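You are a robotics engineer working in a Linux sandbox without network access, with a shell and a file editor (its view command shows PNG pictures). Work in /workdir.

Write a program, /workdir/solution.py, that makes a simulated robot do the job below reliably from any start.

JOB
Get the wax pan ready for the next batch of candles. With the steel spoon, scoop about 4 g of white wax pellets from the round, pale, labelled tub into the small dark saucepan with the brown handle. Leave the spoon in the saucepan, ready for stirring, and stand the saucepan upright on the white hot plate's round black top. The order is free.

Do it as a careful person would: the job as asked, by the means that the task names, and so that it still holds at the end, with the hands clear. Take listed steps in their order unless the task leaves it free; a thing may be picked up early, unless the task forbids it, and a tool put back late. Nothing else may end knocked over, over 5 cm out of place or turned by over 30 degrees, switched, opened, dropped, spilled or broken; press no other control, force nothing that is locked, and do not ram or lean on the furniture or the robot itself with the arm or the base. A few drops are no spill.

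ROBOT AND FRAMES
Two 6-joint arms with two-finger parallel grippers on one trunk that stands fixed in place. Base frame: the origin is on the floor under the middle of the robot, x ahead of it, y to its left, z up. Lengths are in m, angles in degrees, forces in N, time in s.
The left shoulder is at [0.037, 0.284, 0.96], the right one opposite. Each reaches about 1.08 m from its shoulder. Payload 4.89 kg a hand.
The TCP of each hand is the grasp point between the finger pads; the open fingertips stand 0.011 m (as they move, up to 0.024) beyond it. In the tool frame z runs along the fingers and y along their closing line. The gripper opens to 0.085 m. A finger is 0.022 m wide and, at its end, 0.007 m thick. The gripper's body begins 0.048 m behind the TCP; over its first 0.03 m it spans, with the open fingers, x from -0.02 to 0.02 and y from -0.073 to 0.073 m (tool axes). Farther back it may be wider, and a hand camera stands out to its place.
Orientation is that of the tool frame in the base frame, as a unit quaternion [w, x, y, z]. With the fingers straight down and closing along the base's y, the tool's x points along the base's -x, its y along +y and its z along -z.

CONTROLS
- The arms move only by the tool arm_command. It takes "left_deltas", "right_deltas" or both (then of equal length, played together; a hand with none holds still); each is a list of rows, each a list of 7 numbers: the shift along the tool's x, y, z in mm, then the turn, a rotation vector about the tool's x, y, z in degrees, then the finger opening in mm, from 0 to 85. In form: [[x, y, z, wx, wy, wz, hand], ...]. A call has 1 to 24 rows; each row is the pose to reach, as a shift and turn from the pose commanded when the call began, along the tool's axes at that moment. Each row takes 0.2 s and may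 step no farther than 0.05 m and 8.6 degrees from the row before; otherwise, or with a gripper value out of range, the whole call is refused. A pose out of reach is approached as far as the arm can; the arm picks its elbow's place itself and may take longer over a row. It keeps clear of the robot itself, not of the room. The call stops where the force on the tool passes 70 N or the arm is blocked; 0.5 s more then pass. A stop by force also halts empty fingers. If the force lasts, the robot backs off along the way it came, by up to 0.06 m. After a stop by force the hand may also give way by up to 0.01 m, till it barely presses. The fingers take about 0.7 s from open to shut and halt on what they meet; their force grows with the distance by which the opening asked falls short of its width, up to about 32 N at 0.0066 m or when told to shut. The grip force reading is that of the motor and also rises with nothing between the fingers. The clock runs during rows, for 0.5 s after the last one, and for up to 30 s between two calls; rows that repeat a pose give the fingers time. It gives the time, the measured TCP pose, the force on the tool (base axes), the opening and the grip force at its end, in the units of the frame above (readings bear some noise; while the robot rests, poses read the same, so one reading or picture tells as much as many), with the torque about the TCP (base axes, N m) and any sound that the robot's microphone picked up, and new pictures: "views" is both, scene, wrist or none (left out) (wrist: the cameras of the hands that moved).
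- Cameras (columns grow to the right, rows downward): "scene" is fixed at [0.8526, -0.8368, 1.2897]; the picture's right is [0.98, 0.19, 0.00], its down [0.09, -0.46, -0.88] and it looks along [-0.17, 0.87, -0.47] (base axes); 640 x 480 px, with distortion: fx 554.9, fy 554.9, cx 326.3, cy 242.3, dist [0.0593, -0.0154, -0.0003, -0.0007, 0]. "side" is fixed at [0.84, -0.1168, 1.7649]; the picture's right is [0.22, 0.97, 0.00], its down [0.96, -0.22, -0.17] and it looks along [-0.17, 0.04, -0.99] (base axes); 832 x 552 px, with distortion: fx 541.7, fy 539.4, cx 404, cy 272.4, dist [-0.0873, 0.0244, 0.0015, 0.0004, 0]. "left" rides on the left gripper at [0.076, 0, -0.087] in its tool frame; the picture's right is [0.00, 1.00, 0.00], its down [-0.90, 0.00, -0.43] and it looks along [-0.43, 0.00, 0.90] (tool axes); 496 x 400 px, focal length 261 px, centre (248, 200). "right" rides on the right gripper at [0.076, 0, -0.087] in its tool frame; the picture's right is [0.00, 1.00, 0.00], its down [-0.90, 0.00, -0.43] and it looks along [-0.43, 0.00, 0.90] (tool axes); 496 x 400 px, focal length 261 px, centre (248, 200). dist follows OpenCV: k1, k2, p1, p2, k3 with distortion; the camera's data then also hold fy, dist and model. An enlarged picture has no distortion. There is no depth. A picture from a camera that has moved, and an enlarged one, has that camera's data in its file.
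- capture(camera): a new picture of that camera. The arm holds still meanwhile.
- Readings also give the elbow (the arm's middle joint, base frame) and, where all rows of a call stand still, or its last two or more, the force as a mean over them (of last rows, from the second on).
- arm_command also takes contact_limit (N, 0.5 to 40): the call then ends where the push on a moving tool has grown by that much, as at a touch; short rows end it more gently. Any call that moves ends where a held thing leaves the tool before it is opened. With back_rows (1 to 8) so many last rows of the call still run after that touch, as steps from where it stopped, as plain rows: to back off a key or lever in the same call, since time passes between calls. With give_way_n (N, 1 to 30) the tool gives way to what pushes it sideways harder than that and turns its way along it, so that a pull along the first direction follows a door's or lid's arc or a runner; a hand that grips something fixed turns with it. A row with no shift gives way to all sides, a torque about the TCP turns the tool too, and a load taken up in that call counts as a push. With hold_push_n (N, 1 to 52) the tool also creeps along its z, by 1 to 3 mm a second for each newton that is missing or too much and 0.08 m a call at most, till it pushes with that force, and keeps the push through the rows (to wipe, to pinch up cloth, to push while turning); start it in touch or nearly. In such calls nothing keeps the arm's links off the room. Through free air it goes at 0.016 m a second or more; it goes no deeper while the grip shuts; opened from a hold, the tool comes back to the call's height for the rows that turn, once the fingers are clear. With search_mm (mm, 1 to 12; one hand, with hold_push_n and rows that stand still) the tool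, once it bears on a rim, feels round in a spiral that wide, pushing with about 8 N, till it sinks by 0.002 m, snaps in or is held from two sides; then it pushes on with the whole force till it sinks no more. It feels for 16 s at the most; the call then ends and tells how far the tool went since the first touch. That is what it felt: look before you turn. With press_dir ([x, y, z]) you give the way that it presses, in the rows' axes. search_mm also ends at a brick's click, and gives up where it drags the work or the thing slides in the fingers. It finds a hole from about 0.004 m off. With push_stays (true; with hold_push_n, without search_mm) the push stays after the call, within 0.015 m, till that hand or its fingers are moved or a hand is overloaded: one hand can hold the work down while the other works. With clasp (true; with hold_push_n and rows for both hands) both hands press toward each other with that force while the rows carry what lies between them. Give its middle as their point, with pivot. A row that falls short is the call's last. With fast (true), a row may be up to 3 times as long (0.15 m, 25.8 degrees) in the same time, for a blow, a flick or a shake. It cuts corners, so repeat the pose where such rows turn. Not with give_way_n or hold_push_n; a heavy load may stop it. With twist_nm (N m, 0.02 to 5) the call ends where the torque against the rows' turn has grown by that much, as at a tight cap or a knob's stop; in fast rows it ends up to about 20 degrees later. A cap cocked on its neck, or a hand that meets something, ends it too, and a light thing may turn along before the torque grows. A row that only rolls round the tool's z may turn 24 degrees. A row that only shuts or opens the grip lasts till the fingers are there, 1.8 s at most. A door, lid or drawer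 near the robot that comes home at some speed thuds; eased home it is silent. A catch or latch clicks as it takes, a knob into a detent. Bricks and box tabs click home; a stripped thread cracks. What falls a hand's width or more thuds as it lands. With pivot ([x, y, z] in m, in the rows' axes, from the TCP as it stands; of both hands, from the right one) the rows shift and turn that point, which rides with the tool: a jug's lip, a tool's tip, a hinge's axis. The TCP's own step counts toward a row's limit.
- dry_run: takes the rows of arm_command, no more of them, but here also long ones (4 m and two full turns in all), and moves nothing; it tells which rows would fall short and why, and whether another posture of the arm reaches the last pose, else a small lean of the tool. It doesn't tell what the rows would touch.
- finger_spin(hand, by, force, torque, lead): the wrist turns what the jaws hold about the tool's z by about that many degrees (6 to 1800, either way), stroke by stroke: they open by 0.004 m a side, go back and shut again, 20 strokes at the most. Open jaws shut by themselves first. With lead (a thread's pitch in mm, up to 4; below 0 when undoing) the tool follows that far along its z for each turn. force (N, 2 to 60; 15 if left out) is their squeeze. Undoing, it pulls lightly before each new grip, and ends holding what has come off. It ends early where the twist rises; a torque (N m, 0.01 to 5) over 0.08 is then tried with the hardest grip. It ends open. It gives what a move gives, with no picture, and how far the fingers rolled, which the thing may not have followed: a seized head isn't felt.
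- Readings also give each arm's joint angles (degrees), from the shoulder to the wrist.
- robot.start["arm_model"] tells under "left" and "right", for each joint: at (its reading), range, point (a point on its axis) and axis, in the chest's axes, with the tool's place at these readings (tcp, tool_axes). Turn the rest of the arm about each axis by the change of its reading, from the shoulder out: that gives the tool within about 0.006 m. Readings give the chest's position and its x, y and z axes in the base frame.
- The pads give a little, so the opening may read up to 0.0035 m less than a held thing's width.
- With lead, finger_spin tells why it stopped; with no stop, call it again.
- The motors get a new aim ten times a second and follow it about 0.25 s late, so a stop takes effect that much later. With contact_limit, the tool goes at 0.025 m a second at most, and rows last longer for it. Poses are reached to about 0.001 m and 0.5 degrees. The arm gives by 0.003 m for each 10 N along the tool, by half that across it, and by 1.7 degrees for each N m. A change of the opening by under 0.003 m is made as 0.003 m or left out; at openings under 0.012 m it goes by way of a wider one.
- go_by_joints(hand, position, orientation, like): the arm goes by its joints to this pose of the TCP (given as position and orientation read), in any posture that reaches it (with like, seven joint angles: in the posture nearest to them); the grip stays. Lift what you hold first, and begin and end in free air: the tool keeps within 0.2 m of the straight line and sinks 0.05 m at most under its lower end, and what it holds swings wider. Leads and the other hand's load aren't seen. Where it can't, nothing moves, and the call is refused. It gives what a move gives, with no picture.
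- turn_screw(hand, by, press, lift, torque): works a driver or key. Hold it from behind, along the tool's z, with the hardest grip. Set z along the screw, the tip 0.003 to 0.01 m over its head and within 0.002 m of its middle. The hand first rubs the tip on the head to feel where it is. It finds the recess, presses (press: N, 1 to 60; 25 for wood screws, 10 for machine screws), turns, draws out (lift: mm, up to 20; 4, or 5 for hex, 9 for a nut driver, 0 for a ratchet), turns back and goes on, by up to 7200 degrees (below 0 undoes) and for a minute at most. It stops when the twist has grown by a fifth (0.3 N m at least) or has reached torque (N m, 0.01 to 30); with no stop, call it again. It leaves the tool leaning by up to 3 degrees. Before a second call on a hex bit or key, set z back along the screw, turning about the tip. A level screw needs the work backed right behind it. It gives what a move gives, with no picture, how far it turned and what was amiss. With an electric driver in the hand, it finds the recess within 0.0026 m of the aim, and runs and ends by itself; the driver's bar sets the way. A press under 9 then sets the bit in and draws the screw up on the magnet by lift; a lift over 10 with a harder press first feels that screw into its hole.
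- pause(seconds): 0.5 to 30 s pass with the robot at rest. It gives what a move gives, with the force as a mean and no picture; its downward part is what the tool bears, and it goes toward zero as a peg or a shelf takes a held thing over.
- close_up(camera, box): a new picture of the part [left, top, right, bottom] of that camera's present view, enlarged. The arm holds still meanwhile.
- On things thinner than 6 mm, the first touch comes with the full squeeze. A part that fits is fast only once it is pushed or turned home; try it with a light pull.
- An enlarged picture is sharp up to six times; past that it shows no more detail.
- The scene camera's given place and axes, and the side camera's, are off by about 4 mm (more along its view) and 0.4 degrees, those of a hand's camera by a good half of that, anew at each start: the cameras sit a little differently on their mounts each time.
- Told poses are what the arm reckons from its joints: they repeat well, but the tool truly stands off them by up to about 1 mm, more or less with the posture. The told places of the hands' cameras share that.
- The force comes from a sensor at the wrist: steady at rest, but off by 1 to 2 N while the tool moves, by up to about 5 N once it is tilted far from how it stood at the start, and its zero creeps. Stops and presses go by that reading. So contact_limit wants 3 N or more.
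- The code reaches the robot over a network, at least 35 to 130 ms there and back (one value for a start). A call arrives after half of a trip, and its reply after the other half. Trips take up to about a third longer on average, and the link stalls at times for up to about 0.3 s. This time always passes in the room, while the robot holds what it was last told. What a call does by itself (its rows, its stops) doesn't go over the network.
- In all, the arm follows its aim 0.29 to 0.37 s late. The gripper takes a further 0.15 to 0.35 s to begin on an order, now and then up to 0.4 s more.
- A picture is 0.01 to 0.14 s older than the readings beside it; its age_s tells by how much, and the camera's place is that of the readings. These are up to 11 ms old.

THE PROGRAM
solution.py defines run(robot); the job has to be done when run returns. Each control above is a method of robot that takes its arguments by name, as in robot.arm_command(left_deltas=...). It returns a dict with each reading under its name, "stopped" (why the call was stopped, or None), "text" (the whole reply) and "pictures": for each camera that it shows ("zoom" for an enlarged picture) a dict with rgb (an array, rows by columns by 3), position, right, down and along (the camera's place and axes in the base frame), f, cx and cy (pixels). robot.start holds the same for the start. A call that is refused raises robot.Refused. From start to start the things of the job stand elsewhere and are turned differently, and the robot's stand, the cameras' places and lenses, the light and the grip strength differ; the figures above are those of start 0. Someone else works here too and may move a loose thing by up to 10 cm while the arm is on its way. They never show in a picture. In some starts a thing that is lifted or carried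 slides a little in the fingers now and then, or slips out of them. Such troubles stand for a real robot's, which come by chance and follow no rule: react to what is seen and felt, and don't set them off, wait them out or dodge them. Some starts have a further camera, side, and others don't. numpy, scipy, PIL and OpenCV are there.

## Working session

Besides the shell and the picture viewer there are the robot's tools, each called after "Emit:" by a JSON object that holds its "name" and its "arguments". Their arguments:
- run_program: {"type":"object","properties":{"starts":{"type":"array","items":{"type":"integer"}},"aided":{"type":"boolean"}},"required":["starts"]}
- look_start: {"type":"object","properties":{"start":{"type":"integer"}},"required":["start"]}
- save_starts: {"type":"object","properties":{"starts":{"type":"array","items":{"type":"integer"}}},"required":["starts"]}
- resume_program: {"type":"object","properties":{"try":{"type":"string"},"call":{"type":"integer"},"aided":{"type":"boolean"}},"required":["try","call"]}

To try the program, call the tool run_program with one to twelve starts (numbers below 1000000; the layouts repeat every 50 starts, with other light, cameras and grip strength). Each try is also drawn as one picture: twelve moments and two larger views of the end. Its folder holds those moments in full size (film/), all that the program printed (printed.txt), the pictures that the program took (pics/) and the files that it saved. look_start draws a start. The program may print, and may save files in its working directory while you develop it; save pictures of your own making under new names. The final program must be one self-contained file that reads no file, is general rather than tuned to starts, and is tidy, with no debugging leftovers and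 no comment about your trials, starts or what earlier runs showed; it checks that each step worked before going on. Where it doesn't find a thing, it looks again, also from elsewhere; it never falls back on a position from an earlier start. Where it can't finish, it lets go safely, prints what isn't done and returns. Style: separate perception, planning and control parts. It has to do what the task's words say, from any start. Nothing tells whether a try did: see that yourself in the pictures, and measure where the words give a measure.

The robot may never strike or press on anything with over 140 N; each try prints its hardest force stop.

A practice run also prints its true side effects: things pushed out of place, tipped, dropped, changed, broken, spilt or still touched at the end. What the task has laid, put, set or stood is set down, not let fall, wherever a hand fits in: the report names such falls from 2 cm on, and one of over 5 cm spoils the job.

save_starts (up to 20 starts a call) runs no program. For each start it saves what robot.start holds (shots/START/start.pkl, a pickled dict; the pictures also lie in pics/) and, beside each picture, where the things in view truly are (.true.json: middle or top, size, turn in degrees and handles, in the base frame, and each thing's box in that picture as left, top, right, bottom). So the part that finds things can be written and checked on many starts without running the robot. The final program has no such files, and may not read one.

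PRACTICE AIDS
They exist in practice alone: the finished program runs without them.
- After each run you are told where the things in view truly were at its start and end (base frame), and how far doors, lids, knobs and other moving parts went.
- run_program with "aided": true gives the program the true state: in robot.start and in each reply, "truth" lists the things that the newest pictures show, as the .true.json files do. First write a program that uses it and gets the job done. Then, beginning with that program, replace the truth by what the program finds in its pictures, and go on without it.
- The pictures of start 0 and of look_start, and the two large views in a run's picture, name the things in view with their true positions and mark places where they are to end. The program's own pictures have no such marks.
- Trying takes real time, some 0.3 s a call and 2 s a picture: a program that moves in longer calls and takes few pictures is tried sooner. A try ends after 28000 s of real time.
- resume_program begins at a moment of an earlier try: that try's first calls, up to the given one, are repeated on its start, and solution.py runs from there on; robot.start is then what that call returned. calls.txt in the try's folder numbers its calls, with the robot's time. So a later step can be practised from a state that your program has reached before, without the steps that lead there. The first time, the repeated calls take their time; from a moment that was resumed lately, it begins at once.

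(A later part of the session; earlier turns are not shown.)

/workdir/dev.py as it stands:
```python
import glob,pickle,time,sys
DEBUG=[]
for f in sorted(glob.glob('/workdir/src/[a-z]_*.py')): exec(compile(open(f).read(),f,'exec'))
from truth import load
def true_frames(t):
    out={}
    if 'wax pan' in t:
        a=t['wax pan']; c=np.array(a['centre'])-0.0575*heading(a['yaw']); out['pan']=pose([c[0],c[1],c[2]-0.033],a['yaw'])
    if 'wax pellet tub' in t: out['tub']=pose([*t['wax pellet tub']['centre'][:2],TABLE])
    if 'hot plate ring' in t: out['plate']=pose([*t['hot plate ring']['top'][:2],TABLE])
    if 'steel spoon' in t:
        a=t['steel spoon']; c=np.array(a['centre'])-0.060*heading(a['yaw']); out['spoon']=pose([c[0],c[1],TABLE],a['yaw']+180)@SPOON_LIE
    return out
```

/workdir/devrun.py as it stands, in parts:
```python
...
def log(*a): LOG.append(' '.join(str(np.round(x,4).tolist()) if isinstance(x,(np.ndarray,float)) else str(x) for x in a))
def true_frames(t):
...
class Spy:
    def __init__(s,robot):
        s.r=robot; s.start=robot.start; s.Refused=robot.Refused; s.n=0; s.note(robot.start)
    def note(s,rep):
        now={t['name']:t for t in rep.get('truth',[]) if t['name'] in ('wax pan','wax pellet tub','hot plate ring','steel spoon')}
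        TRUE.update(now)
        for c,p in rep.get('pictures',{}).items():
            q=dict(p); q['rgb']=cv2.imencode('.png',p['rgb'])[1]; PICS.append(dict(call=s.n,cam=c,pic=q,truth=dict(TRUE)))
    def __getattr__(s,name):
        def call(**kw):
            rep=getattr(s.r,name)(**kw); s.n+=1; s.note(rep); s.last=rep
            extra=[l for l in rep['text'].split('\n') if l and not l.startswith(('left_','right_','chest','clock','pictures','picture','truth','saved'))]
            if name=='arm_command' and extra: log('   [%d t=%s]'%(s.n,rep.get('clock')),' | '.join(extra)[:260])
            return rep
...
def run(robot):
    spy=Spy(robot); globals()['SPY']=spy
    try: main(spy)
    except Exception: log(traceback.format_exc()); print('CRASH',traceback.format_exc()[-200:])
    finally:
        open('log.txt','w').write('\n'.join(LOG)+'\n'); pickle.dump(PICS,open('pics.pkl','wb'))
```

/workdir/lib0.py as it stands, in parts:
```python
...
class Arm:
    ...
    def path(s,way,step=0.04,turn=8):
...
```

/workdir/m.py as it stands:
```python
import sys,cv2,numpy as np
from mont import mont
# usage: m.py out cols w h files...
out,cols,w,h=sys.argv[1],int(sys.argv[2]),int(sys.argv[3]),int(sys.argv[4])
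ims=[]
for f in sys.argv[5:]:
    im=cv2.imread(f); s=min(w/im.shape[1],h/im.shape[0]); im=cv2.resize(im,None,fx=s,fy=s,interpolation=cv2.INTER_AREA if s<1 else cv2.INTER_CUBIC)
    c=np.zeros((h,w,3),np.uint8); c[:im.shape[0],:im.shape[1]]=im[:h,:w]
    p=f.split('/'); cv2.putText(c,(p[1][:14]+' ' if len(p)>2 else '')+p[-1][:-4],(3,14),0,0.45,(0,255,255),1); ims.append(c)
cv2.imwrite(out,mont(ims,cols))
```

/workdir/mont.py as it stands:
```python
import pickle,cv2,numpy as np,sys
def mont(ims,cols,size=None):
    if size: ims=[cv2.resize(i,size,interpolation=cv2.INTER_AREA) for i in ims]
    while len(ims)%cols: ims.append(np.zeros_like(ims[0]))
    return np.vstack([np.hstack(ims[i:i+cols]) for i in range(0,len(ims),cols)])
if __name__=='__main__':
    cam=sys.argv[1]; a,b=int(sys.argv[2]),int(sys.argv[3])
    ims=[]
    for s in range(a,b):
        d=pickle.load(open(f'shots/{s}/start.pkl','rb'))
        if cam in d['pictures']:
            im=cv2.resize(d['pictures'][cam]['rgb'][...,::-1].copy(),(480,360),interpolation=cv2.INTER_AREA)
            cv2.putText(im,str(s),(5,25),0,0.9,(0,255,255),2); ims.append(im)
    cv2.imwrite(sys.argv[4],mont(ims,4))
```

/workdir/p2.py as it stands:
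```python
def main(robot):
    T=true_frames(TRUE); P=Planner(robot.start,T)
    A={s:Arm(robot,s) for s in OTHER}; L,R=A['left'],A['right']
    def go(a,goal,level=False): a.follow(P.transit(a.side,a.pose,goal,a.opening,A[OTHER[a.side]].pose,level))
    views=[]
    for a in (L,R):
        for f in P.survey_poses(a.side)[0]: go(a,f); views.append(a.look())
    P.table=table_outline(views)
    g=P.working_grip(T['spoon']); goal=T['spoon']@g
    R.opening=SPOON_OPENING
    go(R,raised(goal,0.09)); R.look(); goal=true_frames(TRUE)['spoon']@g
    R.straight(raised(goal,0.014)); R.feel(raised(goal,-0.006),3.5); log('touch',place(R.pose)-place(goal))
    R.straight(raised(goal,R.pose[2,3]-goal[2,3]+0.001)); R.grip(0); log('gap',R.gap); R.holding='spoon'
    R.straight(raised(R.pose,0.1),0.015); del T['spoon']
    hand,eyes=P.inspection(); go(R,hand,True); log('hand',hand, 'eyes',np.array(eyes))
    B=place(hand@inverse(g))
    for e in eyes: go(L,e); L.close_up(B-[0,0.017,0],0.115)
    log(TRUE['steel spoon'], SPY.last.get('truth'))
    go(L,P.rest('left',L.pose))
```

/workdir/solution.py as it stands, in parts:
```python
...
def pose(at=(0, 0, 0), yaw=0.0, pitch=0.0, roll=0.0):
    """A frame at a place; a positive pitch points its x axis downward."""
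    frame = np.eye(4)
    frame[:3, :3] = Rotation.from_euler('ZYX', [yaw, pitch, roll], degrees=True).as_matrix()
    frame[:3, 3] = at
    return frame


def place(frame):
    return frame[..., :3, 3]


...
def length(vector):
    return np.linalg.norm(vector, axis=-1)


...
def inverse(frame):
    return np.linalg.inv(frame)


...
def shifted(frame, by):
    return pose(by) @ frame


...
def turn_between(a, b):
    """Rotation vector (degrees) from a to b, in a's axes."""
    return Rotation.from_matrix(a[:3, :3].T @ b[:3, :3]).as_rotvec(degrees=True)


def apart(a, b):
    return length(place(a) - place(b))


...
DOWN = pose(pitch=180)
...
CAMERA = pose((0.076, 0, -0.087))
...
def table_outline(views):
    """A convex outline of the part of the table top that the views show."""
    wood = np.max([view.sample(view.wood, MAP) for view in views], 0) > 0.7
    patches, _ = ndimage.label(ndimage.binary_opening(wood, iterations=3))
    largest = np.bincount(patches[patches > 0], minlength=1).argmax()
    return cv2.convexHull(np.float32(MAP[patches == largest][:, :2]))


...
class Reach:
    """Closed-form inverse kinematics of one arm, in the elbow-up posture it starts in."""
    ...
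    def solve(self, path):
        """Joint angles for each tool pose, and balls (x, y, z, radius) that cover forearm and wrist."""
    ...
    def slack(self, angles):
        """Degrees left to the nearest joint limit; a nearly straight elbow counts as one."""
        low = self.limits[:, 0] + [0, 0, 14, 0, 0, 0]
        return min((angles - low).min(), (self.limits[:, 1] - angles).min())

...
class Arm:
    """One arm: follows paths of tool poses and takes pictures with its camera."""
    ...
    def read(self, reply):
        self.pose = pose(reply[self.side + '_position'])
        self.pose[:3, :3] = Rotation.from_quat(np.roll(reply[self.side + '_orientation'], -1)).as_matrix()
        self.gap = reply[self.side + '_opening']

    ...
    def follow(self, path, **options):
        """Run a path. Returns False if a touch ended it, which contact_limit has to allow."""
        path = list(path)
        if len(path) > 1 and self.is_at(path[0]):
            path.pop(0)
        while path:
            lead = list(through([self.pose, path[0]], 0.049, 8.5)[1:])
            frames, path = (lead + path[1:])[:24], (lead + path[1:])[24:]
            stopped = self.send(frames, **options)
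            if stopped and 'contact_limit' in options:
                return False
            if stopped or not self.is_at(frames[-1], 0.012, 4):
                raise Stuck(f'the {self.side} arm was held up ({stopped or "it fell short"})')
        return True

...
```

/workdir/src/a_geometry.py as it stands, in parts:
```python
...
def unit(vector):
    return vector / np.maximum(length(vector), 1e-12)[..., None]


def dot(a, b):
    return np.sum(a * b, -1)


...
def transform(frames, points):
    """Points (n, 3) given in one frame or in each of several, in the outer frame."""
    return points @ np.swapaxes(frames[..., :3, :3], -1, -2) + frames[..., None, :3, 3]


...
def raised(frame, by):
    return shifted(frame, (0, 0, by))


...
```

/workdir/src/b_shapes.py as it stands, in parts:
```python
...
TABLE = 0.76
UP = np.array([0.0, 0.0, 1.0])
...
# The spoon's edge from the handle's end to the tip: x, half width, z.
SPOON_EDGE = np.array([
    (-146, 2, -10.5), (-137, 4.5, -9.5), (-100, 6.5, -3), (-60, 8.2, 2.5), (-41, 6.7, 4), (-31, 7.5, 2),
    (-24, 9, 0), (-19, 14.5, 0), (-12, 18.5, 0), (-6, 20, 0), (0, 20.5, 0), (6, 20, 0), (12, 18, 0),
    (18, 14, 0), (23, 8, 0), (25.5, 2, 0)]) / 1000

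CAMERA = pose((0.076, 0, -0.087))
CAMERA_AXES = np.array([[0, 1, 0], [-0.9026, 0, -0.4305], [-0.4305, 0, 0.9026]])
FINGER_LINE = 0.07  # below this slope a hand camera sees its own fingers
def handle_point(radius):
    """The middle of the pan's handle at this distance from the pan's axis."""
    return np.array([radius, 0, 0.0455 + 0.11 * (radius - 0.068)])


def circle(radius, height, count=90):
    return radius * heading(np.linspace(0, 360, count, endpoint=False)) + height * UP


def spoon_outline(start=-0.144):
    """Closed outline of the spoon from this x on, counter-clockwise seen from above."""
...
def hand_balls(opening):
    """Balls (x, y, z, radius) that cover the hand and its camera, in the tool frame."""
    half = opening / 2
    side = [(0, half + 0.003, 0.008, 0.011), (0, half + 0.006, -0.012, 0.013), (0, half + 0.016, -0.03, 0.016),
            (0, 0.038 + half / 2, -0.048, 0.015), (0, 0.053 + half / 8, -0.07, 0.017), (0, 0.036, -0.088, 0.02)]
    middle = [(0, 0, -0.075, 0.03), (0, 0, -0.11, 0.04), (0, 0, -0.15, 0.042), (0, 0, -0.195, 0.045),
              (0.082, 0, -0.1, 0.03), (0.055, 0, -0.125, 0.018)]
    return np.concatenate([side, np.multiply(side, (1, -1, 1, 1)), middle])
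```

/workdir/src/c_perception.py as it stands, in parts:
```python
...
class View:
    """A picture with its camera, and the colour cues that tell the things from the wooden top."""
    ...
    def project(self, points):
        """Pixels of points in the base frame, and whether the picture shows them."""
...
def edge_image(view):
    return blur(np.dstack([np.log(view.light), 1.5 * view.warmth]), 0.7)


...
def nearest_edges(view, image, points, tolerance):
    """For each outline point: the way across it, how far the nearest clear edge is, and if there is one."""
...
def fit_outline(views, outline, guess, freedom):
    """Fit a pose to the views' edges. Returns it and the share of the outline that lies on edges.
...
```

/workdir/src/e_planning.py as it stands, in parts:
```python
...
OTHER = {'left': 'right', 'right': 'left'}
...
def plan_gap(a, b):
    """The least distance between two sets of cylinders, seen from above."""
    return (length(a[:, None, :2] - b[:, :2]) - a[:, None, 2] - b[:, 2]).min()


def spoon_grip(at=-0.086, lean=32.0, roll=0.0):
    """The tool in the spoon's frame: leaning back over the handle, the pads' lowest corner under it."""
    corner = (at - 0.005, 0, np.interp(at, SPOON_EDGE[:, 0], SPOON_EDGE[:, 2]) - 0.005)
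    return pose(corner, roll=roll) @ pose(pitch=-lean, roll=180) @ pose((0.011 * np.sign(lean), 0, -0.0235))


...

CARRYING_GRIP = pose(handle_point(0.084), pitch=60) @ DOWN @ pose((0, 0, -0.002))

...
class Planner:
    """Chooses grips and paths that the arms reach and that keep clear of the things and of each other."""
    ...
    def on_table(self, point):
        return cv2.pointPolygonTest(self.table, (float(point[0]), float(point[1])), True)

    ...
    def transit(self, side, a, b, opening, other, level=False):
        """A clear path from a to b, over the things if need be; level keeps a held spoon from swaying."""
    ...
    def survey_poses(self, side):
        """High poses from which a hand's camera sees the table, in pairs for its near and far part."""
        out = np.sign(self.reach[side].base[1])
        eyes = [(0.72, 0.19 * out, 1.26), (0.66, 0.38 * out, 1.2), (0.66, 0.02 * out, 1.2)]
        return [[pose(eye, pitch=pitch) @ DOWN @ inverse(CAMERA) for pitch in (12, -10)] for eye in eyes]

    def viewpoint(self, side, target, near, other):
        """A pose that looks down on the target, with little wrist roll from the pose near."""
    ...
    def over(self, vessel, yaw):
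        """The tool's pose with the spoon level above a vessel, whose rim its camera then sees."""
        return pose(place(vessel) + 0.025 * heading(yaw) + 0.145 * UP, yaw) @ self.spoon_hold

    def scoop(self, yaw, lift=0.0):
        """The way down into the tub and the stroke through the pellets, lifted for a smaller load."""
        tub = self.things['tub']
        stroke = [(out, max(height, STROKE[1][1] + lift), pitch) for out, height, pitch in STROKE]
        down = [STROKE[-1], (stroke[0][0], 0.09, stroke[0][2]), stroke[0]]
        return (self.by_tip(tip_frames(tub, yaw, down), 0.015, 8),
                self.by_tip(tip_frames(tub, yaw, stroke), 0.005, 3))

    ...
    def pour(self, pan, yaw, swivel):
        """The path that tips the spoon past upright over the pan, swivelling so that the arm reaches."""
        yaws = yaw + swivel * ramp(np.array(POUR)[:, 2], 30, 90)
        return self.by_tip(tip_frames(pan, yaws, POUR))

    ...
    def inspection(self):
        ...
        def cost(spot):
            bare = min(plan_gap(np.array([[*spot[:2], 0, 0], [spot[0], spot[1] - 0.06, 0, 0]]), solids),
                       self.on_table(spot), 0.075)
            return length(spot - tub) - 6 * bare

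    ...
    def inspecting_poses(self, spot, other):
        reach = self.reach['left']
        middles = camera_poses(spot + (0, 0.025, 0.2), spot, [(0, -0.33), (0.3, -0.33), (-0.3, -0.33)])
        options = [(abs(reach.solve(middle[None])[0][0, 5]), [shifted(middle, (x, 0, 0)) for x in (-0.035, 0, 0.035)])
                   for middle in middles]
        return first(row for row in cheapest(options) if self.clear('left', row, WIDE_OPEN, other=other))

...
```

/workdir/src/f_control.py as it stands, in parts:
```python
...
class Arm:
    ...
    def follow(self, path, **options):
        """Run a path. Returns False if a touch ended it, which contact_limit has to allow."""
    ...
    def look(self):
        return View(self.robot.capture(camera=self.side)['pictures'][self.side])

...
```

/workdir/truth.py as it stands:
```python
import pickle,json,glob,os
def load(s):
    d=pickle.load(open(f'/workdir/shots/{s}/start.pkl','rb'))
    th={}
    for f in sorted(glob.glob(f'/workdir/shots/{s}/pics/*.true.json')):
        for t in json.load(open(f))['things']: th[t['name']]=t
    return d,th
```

View /workdir/tmp/m.png

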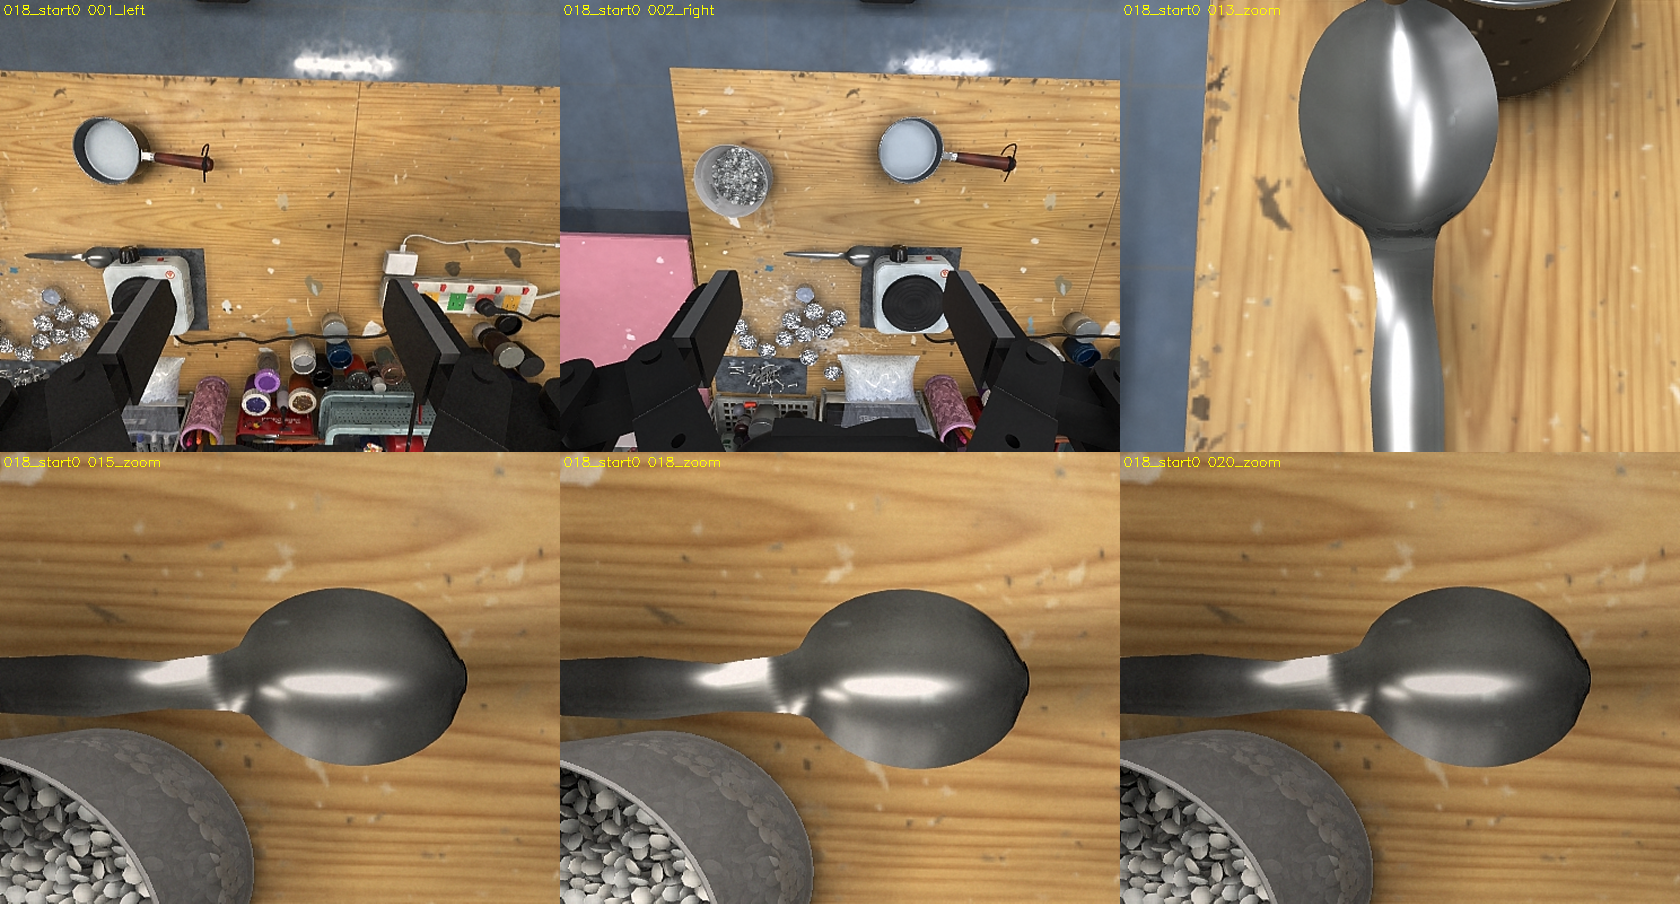

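```bash
cd /workdir; python - <<'EOF'
from t_plan import *
d,t=load(1); T=true_frames(t); P=Planner(d,T)
for row in P.survey_poses('left'): print(P.reach['left'].solve(np.array(row))[0].round().tolist())
s=open('src/e_planning.py').read()
s=s.replace('''        eyes = [(0.72, 0.19 * out, 1.26), (0.66, 0.38 * out, 1.2), (0.66, 0.02 * out, 1.2)]
        return [[pose(eye, pitch=pitch) @ DOWN @ inverse(CAMERA) for pitch in (12, -10)] for eye in eyes]
''','''        return [[pose((x + ahead, y * out, 1.26), pitch=pitch) @ DOWN @ inverse(CAMERA)
                 for ahead, pitch in ((0, 8), (0.12, -4))] for x, y in ((0.66, 0.19), (0.66, 0.38), (0.58, 0.04))]
''')
open('src/e_planning.py','w').write(s)
EOF
python - <<'EOF'
from t_plan import *
d,t=load(1); T=true_frames(t); P=Planner(d,T)
for row in P.survey_poses('left'): print(P.reach['left'].solve(np.array(row))[0].round().tolist())
EOF
cat src/[a-f]_*.py devrun.py p2.py > solution.py
```

```text
[[7.0, 57.0, 0.0, 45.0, 91.0, -7.0], [8.0, 37.0, 36.0, 83.0, 89.0, -8.0]]
[[-8.0, 29.0, 57.0, 74.0, 88.0, 8.0], [-8.0, 20.0, 72.0, 101.0, 91.0, 8.0]]
[[20.0, 52.0, 18.0, 59.0, 94.0, -20.0], [22.0, 38.0, 44.0, 91.0, 86.0, -21.0]]
[[8.0, 35.0, 38.0, 66.0, 91.0, -8.0], [7.0, 57.0, 0.0, 61.0, 90.0, -7.0]]
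[[-8.0, 29.0, 49.0, 70.0, 89.0, 8.0], [-7.0, 51.0, 11.0, 66.0, 90.0, 7.0]]
[[21.0, 33.0, 42.0, 68.0, 93.0, -21.0], [19.0, 57.0, 0.0, 60.0, 89.0, -19.0]]
```

Emit:
{"name": "run_program", "arguments": {"starts": [1,4], "aided": true}}

```text
start 1: the program ran to its end; ended at 2 s after 2 calls; force stops 0; side effects: none; picture: runs/020_start1/film.png
truly, at the start (base frame, m): steel spoon middle [0.835, -0.109, 0.769], turned -89.0 degrees; wax pellet tub middle [0.767, -0.27, 0.798], turned -172.0 degrees; wax pan middle [0.635, 0.223, 0.793], turned 3.0 degrees; hot plate ring top [0.905, 0.047, 0.826], turned -90.0 degrees
truly, at the end (base frame, m): steel spoon middle [0.835, -0.109, 0.769], turned -89.0 degrees; wax pellet tub middle [0.767, -0.27, 0.798], turned -172.0 degrees; wax pan middle [0.635, 0.223, 0.793], turned 3.0 degrees; hot plate ring top [0.905, 0.047, 0.826], turned -90.0 degrees; hot plate knob middle [0.817, 0.018, 0.792], turned to 0.0 degrees (shut 0.0, open 240.0); hot plate middle [0.9, 0.049, 0.794], turned -87.0 degrees
truly, parts that move: hot plate knob turns from 0 (shut) to 240 (open) degrees: 0 at the start, 0 to 0 on the way, 0 at the end
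CRASH              ~~~~~~~~^^^^^^^^^^^^^^^^^^^^^^^^^^^^^^^^^^^^^^^^^^^^^^^^^^^^^^^^^^^^^^^^^^^^^
  File "solution.py", line 857, in follow
    path = list(path)
TypeError: 'NoneType' object is not iterable

start 4: the program ran to its end; ended at 2 s after 2 calls; force stops 0; side effects: none; picture: runs/020_start4/film.png
truly, at the start (base frame, m): steel spoon middle [0.837, -0.093, 0.769], turned -86.0 degrees; wax pellet tub middle [0.608, -0.304, 0.798], turned -87.0 degrees; wax pan middle [0.686, 0.322, 0.793], turned 47.0 degrees; hot plate ring top [0.897, 0.067, 0.826], turned -86.0 degrees; hot plate knob middle [0.811, 0.033, 0.792], turned to 0.0 degrees (shut 0.0, open 240.0)
truly, at the end (base frame, m): steel spoon middle [0.837, -0.093, 0.769], turned -86.0 degrees; wax pellet tub middle [0.608, -0.304, 0.798], turned -87.0 degrees; wax pan middle [0.686, 0.322, 0.793], turned 47.0 degrees; hot plate ring top [0.897, 0.067, 0.826], turned -86.0 degrees; hot plate knob middle [0.811, 0.033, 0.792], turned to 0.0 degrees (shut 0.0, open 240.0); hot plate middle [0.892, 0.069, 0.794], turned -84.0 degrees
truly, parts that move: hot plate knob turns from 0 (shut) to 240 (open) degrees: 0 at the start, 0 to 0 on the way, 0 at the end
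CRASH              ~~~~~~~~^^^^^^^^^^^^^^^^^^^^^^^^^^^^^^^^^^^^^^^^^^^^^^^^^^^^^^^^^^^^^^^^^^^^^
  File "solution.py", line 857, in follow
    path = list(path)
TypeError: 'NoneType' object is not iterable
```

```bash
cd /workdir; cut -c1-400 runs/020_start1/log.txt; tail -qn1 runs/020_start*/calls.txt; rm tmp/m.png; python m.py tmp/m.png 3 496 400 runs/020_start*/pics/*zoom.png
```

```text
   [1 t=2.0] left joints allow a turn about the tool's z of: [180.0, -160.0]
Traceback (most recent call last):
  File "solution.py", line 929, in run
    try: main(spy)
         ~~~~^^^^^
  File "solution.py", line 939, in main
    for f in P.survey_poses(a.side)[0]: go(a,f); views.append(a.look())
                                        ~~^^^^^
  File "solution.py", line 936, in go
    def go(a,goal,level=False): a.follow(P.transit(a.side,a.pose,goal,a.opening,A[OTHER[a.side]].pose,level))
                                ~~~~~~~~^^^^^^^^^^^^^^^^^^^^^^^^^^^^^^^^^^^^^^^^^^^^^^^^^^^^^^^^^^^^^^^^^^^^^
  File "solution.py", line 857, in follow
    path = list(path)
TypeError: 'NoneType' object is not iterable

2 2.0 s capture
2 2.3 s capture[ WARN:0@0.007] global loadsave.cpp:275 findDecoder imread_('runs/020_start*/pics/*zoom.png'): can't open/read file: check file path/integrity
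Traceback (most recent call last):
  File "/workdir/m.py", line 7, in <module>
    im=cv2.imread(f); s=min(w/im.shape[1],h/im.shape[0]); im=cv2.resize(im,None,fx=s,fy=s,interpolation=cv2.INTER_AREA if s<1 else cv2.INTER_CUBIC)
                              ^^^^^^^^
AttributeError: 'NoneType' object has no attribute 'shape'
```

View /workdir/tmp/m.png

```text
The path /workdir/tmp/m.png does not exist. Please provide a valid path.
```

```bash
cd /workdir; sed -i 's/(0.12, -4))\]/(0.065, -10))]/' src/e_planning.py; sed -i "s/'truth','saved'))\]/'truth','saved')) and 'joints allow' not in l]/" devrun.py
cat > mock.py <<'EOF'
from dev import *
class Mock:
    """Kinematic stand-in: checks row limits and reach, returns the start pictures."""
    class Refused(Exception): pass
    def __init__(s,n):
        s.start,s.t=load(n); s.start['truth']=list(s.t.values()); s.clock=0; s.calls=0
        s.P={k:Arm(s,k).pose for k in OTHER}; s.gap={k:0.085 for k in OTHER}; s.reach={k:Reach(s.start,k) for k in OTHER}
    def rep(s,stopped=None):
        r=dict(stopped=stopped,text='',pictures={},clock=s.clock)
        for k in OTHER:
            r[k+'_position']=place(s.P[k]).tolist(); r[k+'_orientation']=np.roll(Rotation.from_matrix(s.P[k][:3,:3]).as_quat(),1).tolist(); r[k+'_opening']=s.gap[k]
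        return r
    def arm_command(s,**kw):
        s.calls+=1
        for k in OTHER:
            rows=kw.get(k+'_deltas')
            if not rows: continue
            assert 1<=len(rows)<=24; F=[s.P[k]]
            for r in rows:
                D=pose(np.array(r[:3])/1000); D[:3,:3]=Rotation.from_rotvec(r[3:6],degrees=True).as_matrix(); F.append(s.P[k]@D)
                assert apart(F[-1],F[-2])<=0.05 and length(turn_between(F[-1],F[-2]))<=8.6 and 0<=r[6]<=85
            assert s.reach[k].slack(s.reach[k].solve(np.array(F))[0])>-6,('reach',k,s.reach[k].solve(np.array(F))[0].round())
            s.P[k]=F[-1]; s.gap[k]=max(rows[-1][6]/1000,0.0105 if k=='right' else 0.017); s.clock+=0.2*len(rows)+0.6
        return s.rep('touch' if 'contact_limit' in kw and getattr(s,'touch',lambda:False)() else None)
    def capture(s,camera): return dict(text='',pictures={camera:s.start['pictures'][camera]})
    def close_up(s,camera,box): return dict(text='',pictures={'zoom':s.start['pictures'][camera]})
EOF
cat src/[a-f]_*.py devrun.py p2.py > solution.py; cd tmp; python - <<'EOF'
import sys; sys.path.insert(0,'/workdir')
from mock import Mock
import solution
for n in (1,4):
    m=Mock(n); solution.run(m); print(m.clock,m.calls)
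EOF
```

```text
26.400000000000006 15
25.6 15
```

Emit:
{"name": "run_program", "arguments": {"starts": [1,4], "aided": true}}

```text
start 1: the program ran to its end; ended at 18 s after 15 calls; force stops 0; side effects: none; picture: runs/021_start1/film.png
truly, at the start (base frame, m): steel spoon middle [0.835, -0.109, 0.769], turned -89.0 degrees; wax pellet tub middle [0.767, -0.27, 0.798], turned -172.0 degrees; wax pan middle [0.635, 0.223, 0.793], turned 3.0 degrees; hot plate ring top [0.905, 0.047, 0.826], turned -90.0 degrees
truly, at the end (base frame, m): steel spoon middle [0.838, -0.109, 0.769], turned -90.0 degrees; wax pellet tub middle [0.765, -0.271, 0.798], turned -172.0 degrees; wax pan middle [0.635, 0.223, 0.793], turned 3.0 degrees; hot plate ring top [0.905, 0.047, 0.826], turned -90.0 degrees; wax-filled foil mould middle [0.919, -0.154, 0.767], turned 93.0 degrees; foil mould middle [0.956, -0.136, 0.767], turned 129.0 degrees; hot plate knob middle [0.817, 0.018, 0.792], turned to -0.0 degrees (shut 0.0, open 240.0); foil mould middle [0.971, -0.089, 0.767], turned 145.0 degrees; foil mould middle [0.979, -0.182, 0.767], turned -69.0 degrees; foil mould middle [1.003, -0.115, 0.767], turned -135.0 degrees; foil mould middle [1.011, -0.156, 0.767], turned -87.0 degrees; hot plate middle [0.9, 0.049, 0.794], turned -87.0 degrees; foil mould middle [1.023, -0.196, 0.767], turned 56.0 degrees; square felt mat middle [0.908, 0.05, 0.761], its own corners [[0.815, 0.143, 0.761], [0.818, -0.044, 0.761], [1.0, -0.042, 0.761], [0.998, 0.145, 0.761]], 100% lying open; foil mould middle [0.921, -0.341, 0.767], turned 58.0 degrees; foil mould middle [0.996, -0.29, 0.767], turned -119.0 degrees
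truly, parts that move: hot plate knob turns from 0 (shut) to 240 (open) degrees: 0 at the start, 0 to 0 on the way, -0 at the end
CRASH ^^^^^^^^^^^^^^^^^^^^^^^^
  File "solution.py", line 863, in follow
    stopped = self.send(frames, **options)
  File "solution.py", line 852, in send
    raise Slipped(lost)
<run_path>.Slipped: spoon

start 4: the program ran to its end; ended at 34 s after 23 calls; force stops 0; side effects: spoon is still touched; picture: runs/021_start4/film.png
truly, at the start (base frame, m): steel spoon middle [0.837, -0.093, 0.769], turned -86.0 degrees; wax pellet tub middle [0.608, -0.304, 0.798], turned -87.0 degrees; wax pan middle [0.686, 0.322, 0.793], turned 47.0 degrees; hot plate ring top [0.897, 0.067, 0.826], turned -86.0 degrees; hot plate knob middle [0.811, 0.033, 0.792], turned to 0.0 degrees (shut 0.0, open 240.0)
truly, at the end (base frame, m): steel spoon middle [0.74, -0.339, 0.883], turned -89.0 degrees; wax pellet tub middle [0.608, -0.304, 0.798], turned -87.0 degrees; wax pan middle [0.686, 0.322, 0.793], turned 47.0 degrees; hot plate ring top [0.897, 0.067, 0.826], turned -86.0 degrees; foil mould middle [0.937, -0.319, 0.767], turned 62.0 degrees; foil mould middle [1.014, -0.304, 0.767], turned -77.0 degrees; foil mould middle [1.01, -0.263, 0.767], turned -115.0 degrees; wax-filled foil mould middle [0.924, -0.132, 0.767], turned 97.0 degrees; foil mould middle [0.985, -0.156, 0.767], turned -65.0 degrees; foil mould middle [1.046, -0.244, 0.767], turned 141.0 degrees; foil mould middle [0.96, -0.112, 0.767], turned 132.0 degrees; foil mould middle [1.03, -0.167, 0.767], turned 59.0 degrees; foil mould middle [1.065, -0.205, 0.767], turned 23.0 degrees; foil mould middle [1.016, -0.128, 0.767], turned -83.0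 degrees; foil mould middle [0.972, -0.064, 0.767], turned 149.0 degrees; phone charger middle [0.786, 0.528, 0.771], turned -88.0 degrees
truly, parts that move: hot plate knob turns from 0 (shut) to 240 (open) degrees: 0 at the start, 0 to 0 on the way, -0 at the end
```

```bash
cd /workdir; cut -c1-300 runs/021_start1/log.txt; tail -qn1 runs/021_start*/calls.txt; python m.py tmp/m.png 3 496 400 runs/021_start*/pics/*zoom.png
```

```text
   [12 t=13.4] stopped in row 5 (right hand): the force on the tool changed by as much as was asked; the commanded pose now lies on the row's line, as far along as the tool got
touch [0.0004, 0.0002, 0.0047]
gap 0.0
Traceback (most recent call last):
  File "solution.py", line 929, in run
    try: main(spy)
         ~~~~^^^^^
  File "solution.py", line 946, in main
    R.straight(raised(R.pose,0.1),0.015); del T['spoon']
    ~~~~~~~~~~^^^^^^^^^^^^^^^^^^^^^^^^^^
  File "solution.py", line 874, in straight
    return self.follow(through([self.pose, goal], step, turn), **options)
           ~~~~~~~~~~~^^^^^^^^^^^^^^^^^^^^^^^^^^^^^^^^^^^^^^^^^^^^^^^^^^^
  File "solution.py", line 863, in follow
    stopped = self.send(frames, **options)
  File "solution.py", line 852, in send
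    raise Slipped(lost)
<run_path>.Slipped: spoon

15 18.3 s arm_command
23 33.5 s arm_command
```

View /workdir/tmp/m.png

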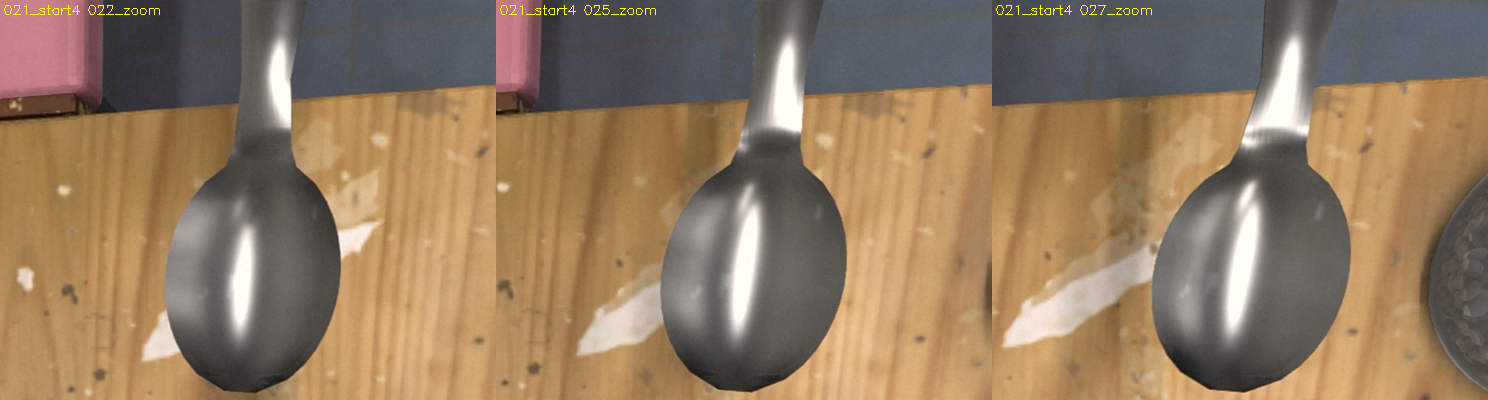

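```bash
cd /workdir; grep -E "touch|gap" runs/021_start4/log.txt; python - <<'EOF'
from t_plan import *
for s,g,up in ((1,spoon_grip(),0.0047),(10,spoon_grip(-0.098),0.007)):
    d,t=load(s); T=true_frames(t); tool=raised(T['spoon']@g,up)
    pts=transform(inverse(tool)@T['tub'],circle(0.055,0.075,36)); hb=hand_balls(0.026)
    D=(length(pts[:,None]-hb[:,:3])-hb[:,3]); i=np.argsort(D.min(1))[:5]
    print(s,[((pts[k]*1000).round().tolist(),round(D[k].min()*1000)) for k in sorted(i)])
EOF
ls runs/021_start1/film; python -c "
import cv2,glob
a=cv2.imread('shots/0/pics/000_side.png')[20:210,100:300]; b=cv2.imread('shots/0/pics/000_side.png')[0:190,510:710]
c=cv2.imread(sorted(glob.glob('runs/021_start1/film/*'))[8]); print(c.shape)
import numpy as np
cv2.imwrite('tmp/m.png',np.hstack([cv2.resize(x,(500,475),interpolation=cv2.INTER_CUBIC) for x in (a,b)]+[cv2.resize(c,(633,475))]))"
```

```text
touch [0.0, -0.0002, -0.0011]
gap 0.012
1 [([-47.0, -20.0, -83.0], 18), ([-41.0, -28.0, -82.0], 17), ([-37.0, -36.0, -81.0], 17), ([-33.0, -45.0, -82.0], 15), ([-31.0, -54.0, -83.0], 17)]
10 [([1.0, -64.0, -64.0], -6), ([10.0, -64.0, -59.0], 0), ([18.0, -67.0, -55.0], 9), ([-14.0, -67.0, -75.0], 2), ([-7.0, -64.0, -70.0], -5)]
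00_0s.png
01_0s.png
02_5s.png
03_5s.png
04_5s.png
05_12s.png
06_12s.png
07_18s.png
08_18s.png
09_18s.png
10_18s.png
11_18s.png
(400, 640, 3)
```

View /workdir/tmp/m.png

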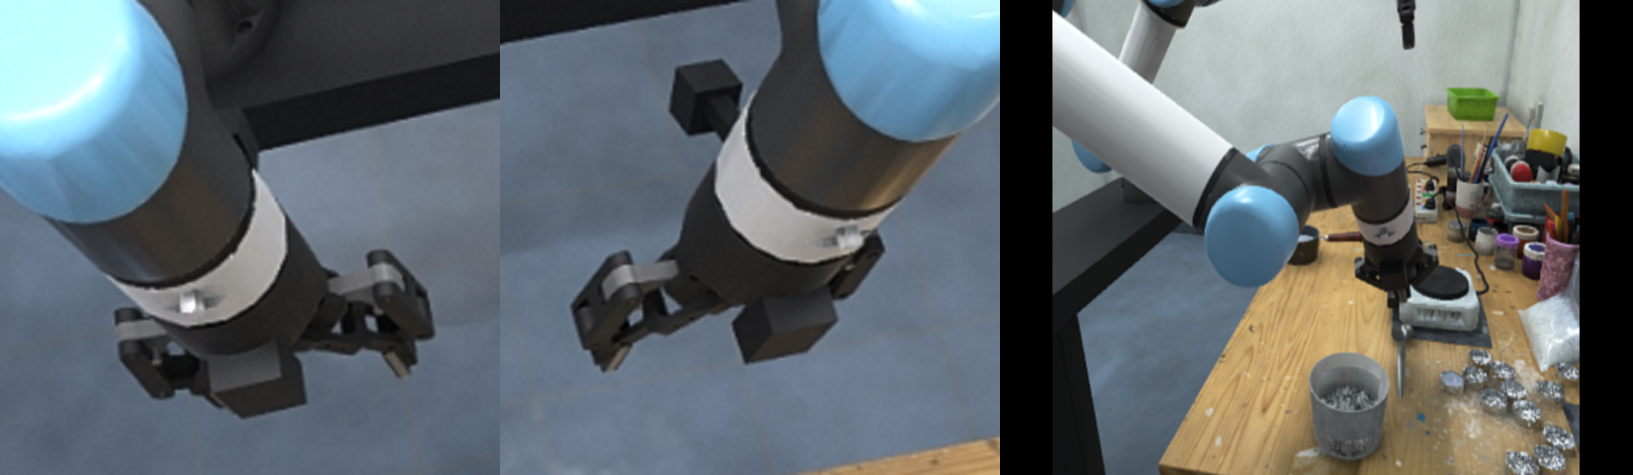

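```bash
cd /workdir; python - <<'EOF'
s=open('src/b_shapes.py').read()
s=s.replace("(0, 0.036, -0.088, 0.02)]","(0, 0.036, -0.088, 0.02),\n            (-0.053, 0.013, -0.097, 0.024)]")
open('src/b_shapes.py','w').write(s)
s=open('src/e_planning.py').read()
s=s.replace("handle_point(0.084), pitch=60","handle_point(0.084), pitch=58")
open('src/e_planning.py','w').write(s)
EOF
cat >> dev.py <<'EOF'
def pics(run):
    out=pickle.load(open(f'/workdir/runs/{run}/pics.pkl','rb'))
    for p in out: p['pic']['rgb']=cv2.imdecode(p['pic']['rgb'],1)
    return out
def draw(pic,v,pts,col=(0,0,255),im=None,k=2):
    if im is None: im=cv2.resize(pic['rgb'][...,::-1],None,fx=k,fy=k,interpolation=cv2.INTER_CUBIC)
    for u in v.project(pts)[0]: cv2.circle(im,tuple(np.int32(((u+0.5)*k-0.5)*8)),10,col,-1,cv2.LINE_AA,3)
    return im
EOF
cat > t.py <<'EOF'
from dev import *
Z=[p for p in pics('021_start4') if p['cam']=='zoom']; V=[View(p['pic']) for p in Z]
g=pose((0.74,-0.28,TABLE+0.125),90)
out=spoon_outline(-0.07)
f,su=fit_outline(V,out,g,(8,8,8,3,5,5)); print((place(f)-place(g))*1000,Rotation.from_matrix(f[:3,:3]).as_euler('ZYX',degrees=True),su)
P=transform(f,out); A=[];b=[]
for v in V:
    ac,miss,found=nearest_edges(v,edge_image(v),P,6); u=v.project(P)[0]
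    tan=unit(np.roll(out,-1,0)-np.roll(out,1,0)); nrm=unit(np.cross(tan,UP))
    A.append(np.stack([dot(v.project(transform(f,out+d*1e-4))[0]-u,ac)*10 for d in (nrm,UP)],-1)*found[:,None]); b.append(miss*found)
A=np.stack(A,1); b=np.stack(b,1); Q=[]
for i in range(len(out)):
    x=np.linalg.solve(A[i].T@A[i]+np.diag([1e-3,0.02]),A[i].T@b[i]); Q.append(out[i]*1000+x[0]*nrm[i]+x[1]*UP)
Q=np.array(Q); n=len(Q)//2
for i in range(0,n,2): print(Q[i].round(1),Q[-1-i].round(1))
cv2.imwrite('tmp/m.png',np.hstack([draw(p['pic'],v,P)[:,250:800] for p,v in zip(Z,V)]))
EOF
python t.py
```

```text
[-2.73146984  2.29089399  2.73843378] [89.07328061 -0.25595962 -1.24424152] 0.6296296296296297
[-69.3  -7.8   1.2] [-69.3   7.8   1.2]
[-65.4  -8.    1.8] [-65.4   8.    1.8]
[-61.4  -8.1   2.3] [-61.4   8.1   2.3]
[-57.4  -8.    2.7] [-57.4   8.    2.7]
[-53.4  -8.1   2.1] [-53.7   5.3   2.8]
[-49.5  -7.5   2.3] [-49.7   4.8   3.8]
[-45.5  -7.    2.7] [-45.7   4.6   3.8]
[-41.5  -6.6   3. ] [-41.6   4.3   3.9]
[-37.6  -6.6   3.1] [-37.5   4.9   2.3]
[-33.7  -6.9   1.9] [-33.6   5.3   1.9]
[-29.8  -7.3   1.2] [-29.5   5.8   1.3]
[-26.   -8.1   0.5] [-25.8   7.1  -0.7]
[-22.9 -10.4   1.4] [-23.2  10.7  -1.7]
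[-20.3 -13.5   1. ] [-20.5  13.6  -1.4]
[-17.1 -16.    0.9] [-17.1  15.9  -0.7]
[-13.6 -17.9   0.5] [-13.5  17.8  -0.5]
[ -9.8 -19.3   0.2] [-9.8 19.  -0.1]
[ -5.9 -20.1  -0.2] [-5.9 20.  -0. ]
[ -1.9 -20.5  -0.6] [-1.9 20.3  0.1]
[  2.1 -20.3  -0.4] [ 2.1 20.2  0.3]
[  6.  -19.7  -0.8] [ 6.  19.7  0.6]
[  9.8 -18.6  -1. ] [ 9.9 18.7  0.7]
[ 13.5 -17.   -1.4] [13.5 17.2  1.1]
[ 16.9 -14.9  -1.8] [17.  15.1  1.3]
[ 19.9 -12.3  -2.1] [20.1 12.4  1.8]
[22.3 -9.1 -2.3] [22.4  9.1  2.6]
[24.1 -5.5 -3.2] [24.3  5.6  3.8]
```

View /workdir/tmp/m.png

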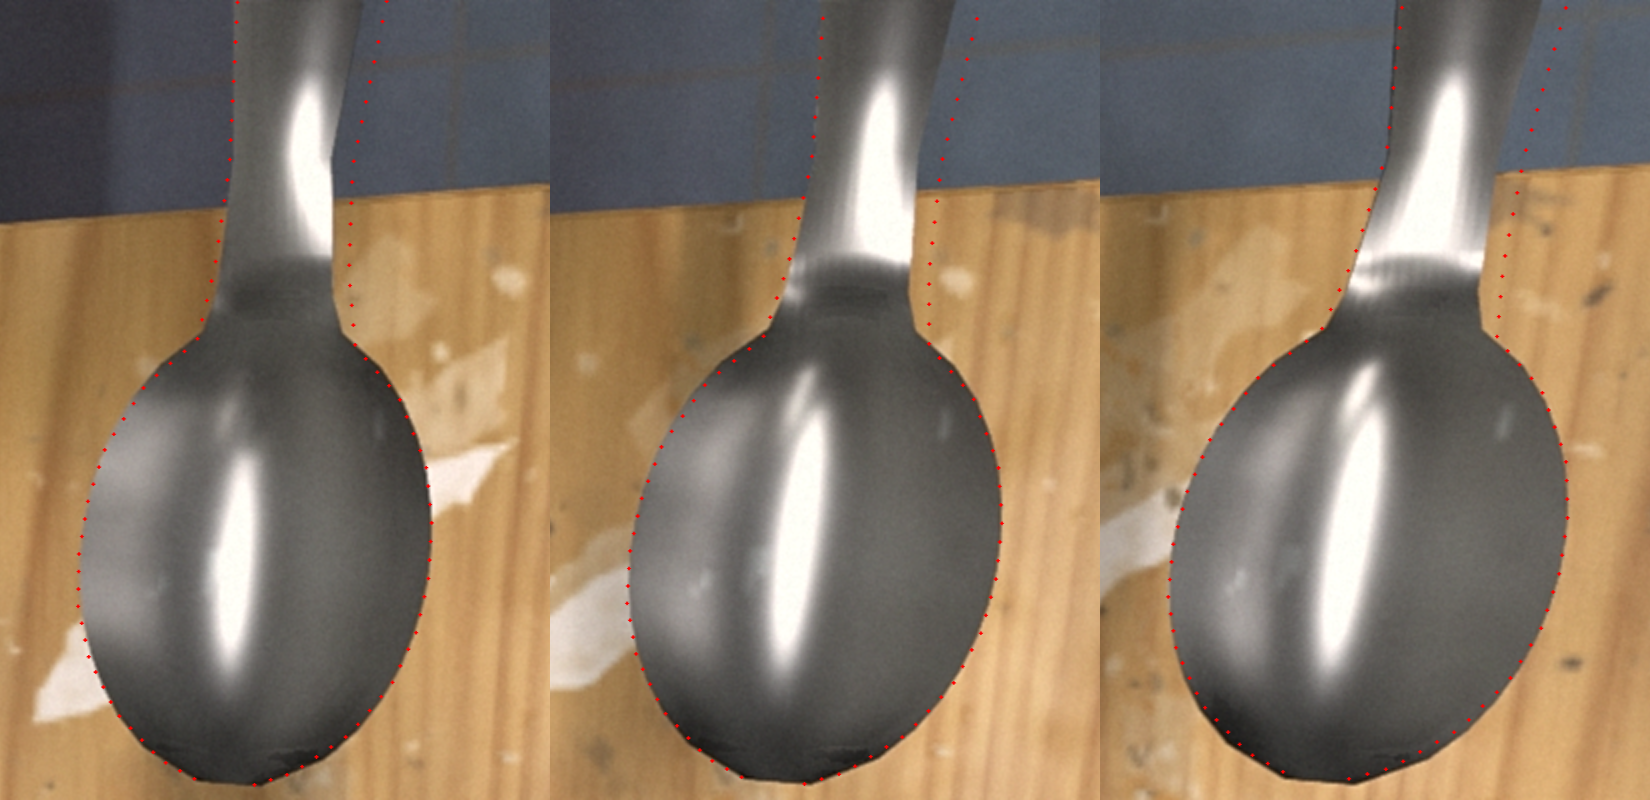

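```bash
cd /workdir; python - <<'EOF'
s=open('src/b_shapes.py').read()
a=s.index("SPOON_EDGE = np.array(["); b=s.index("CAMERA = pose")
s=s[:a]+'''SPOON_EDGE = np.array([
    (-146, 2, -10.5), (-137, 4, -9.5), (-100, 6, -3), (-60, 7.1, 2.2), (-41, 5.4, 3.5), (-30, 6.5, 1.3),
    (-24.9, 7.9, 0), (-23, 10.6, 0), (-20.4, 13.5, 0), (-17.1, 16, 0), (-13.5, 17.9, 0), (-9.8, 19.2, 0),
    (-5.9, 20.1, 0), (0, 20.4, 0), (6, 19.7, 0), (9.9, 18.7, 0), (13.5, 17.1, 0), (17, 15, 0), (20, 12.4, 0),
    (22.4, 9.1, 0), (24.2, 5.5, 0), (25.2, 1, 0)]) / 1000

'''+s[b:]
open('src/b_shapes.py','w').write(s)
s=open('src/e_planning.py').read()
s=s.replace('''            bare = min(plan_gap(np.array([[*spot[:2], 0, 0], [spot[0], spot[1] - 0.06, 0, 0]]), solids),
                       self.on_table(spot), 0.075)
''','''            behind = np.array([[spot[0], spot[1] - 0.01, 0.06, 0], [spot[0], spot[1] - 0.1, 0.035, 0]])
            bare = min(plan_gap(behind, solids), *(self.on_table(disc) - disc[2] for disc in behind), 0.015)
''')
s=s.replace("(at - 0.005, 0, np.interp(at, SPOON_EDGE[:, 0], SPOON_EDGE[:, 2]) - 0.005)","(at - 0.005, 0, np.interp(at, SPOON_EDGE[:, 0], SPOON_EDGE[:, 2]) - 0.005)")
open('src/e_planning.py','w').write(s)
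EOF
cat > p3.py <<'EOF'
def main(robot):
    robot.capture(camera='side')
    T=dict(tub=pose((0.608,-0.304,TABLE)),pan=pose((0.647,0.28,TABLE),47),plate=pose((0.897,0.067,TABLE))); P=Planner(robot.start,T)
    A={s:Arm(robot,s) for s in OTHER}; L,R=A['left'],A['right']; R.opening=0; R.holding='spoon'
    def go(a,goal,level=False): a.follow(P.transit(a.side,a.pose,goal,a.opening,A[OTHER[a.side]].pose,level))
    B=np.array([0.74,-0.22,TABLE+0.125]); hand=pose(B,90)@P.spoon_hold; eyes=P.inspecting_poses(B,hand)
    spots=[pose((x,y,TABLE-0.02)) for y in (0.1,-0.01,-0.12) for x in (0.72,0.6)]
    for k,(yaw,lift,shed) in enumerate(EXP):
        go(R,P.over(T['tub'],yaw),True); R.look()
        if 'tub' in true_frames(TRUE): T['tub']=true_frames(TRUE)['tub']
        log(k,'tub',place(T['tub']))
        dn,st=P.scoop(yaw,lift); R.follow(dn); R.follow(st)
        for sh in [None]+shed:
            if sh: go(R,P.over(T['tub'],90),True); R.follow(P.shed(90,sh))
            go(R,hand,True)
            for e in eyes: go(L,e); L.close_up(B-[0,0.012,0],0.12)
            go(L,shifted(eyes[1],(-0.1,0.62 if sh==([None]+shed)[-1] else 0.35,0.08)))
        path=P.pour(spots[k],90,60)
        path=np.array([shifted(p,(0.06*(0.5-np.clip((i/len(path)-0.4)/0.5,0,1)),0,0)) for i,p in enumerate(path)])
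        go(R,raised(path[0],0.03),True); R.follow(path); R.follow(list(path[::-2])+[raised(path[0],0.04)])
        R.close_up(place(R.pose@inverse(P.spoon_hold)),0.08)
    go(R,hand,True); go(R,P.over(T['tub'],90),True); R.look(); log('tub',place(true_frames(TRUE)['tub']))
    for k in range(len(EXP)):
        c=place(spots[k])+0.02*UP; go(L,P.viewpoint('left',c,L.pose,R.pose)); L.close_up(c,0.17)
EOF
python - <<'EOF'
s=open('/workdir/src/f_control.py').read()
open('/workdir/src/f_control.py','w').write(s)
s=open('/workdir/devrun.py').read()
s=s.replace("s.r=robot; s.start=robot.start;","s.r=robot; s.start=dict(robot.start); s.start['pictures']={**{c:dict(rgb=np.zeros((400,496,3),np.uint8),f=260.7,cx=248,cy=200) for c in ('left','right')},**robot.start['pictures']};")
open('/workdir/devrun.py','w').write(s)
EOF
(cat src/[a-f]_*.py devrun.py; echo "EXP=[(120,0,[]),(45,0,[]),(180,0.004,[]),(90,0.0,[]),(150,-0.004,[]),(30,0.004,[])]"; cat p3.py) > solution.py
```

```text
(no output)
```

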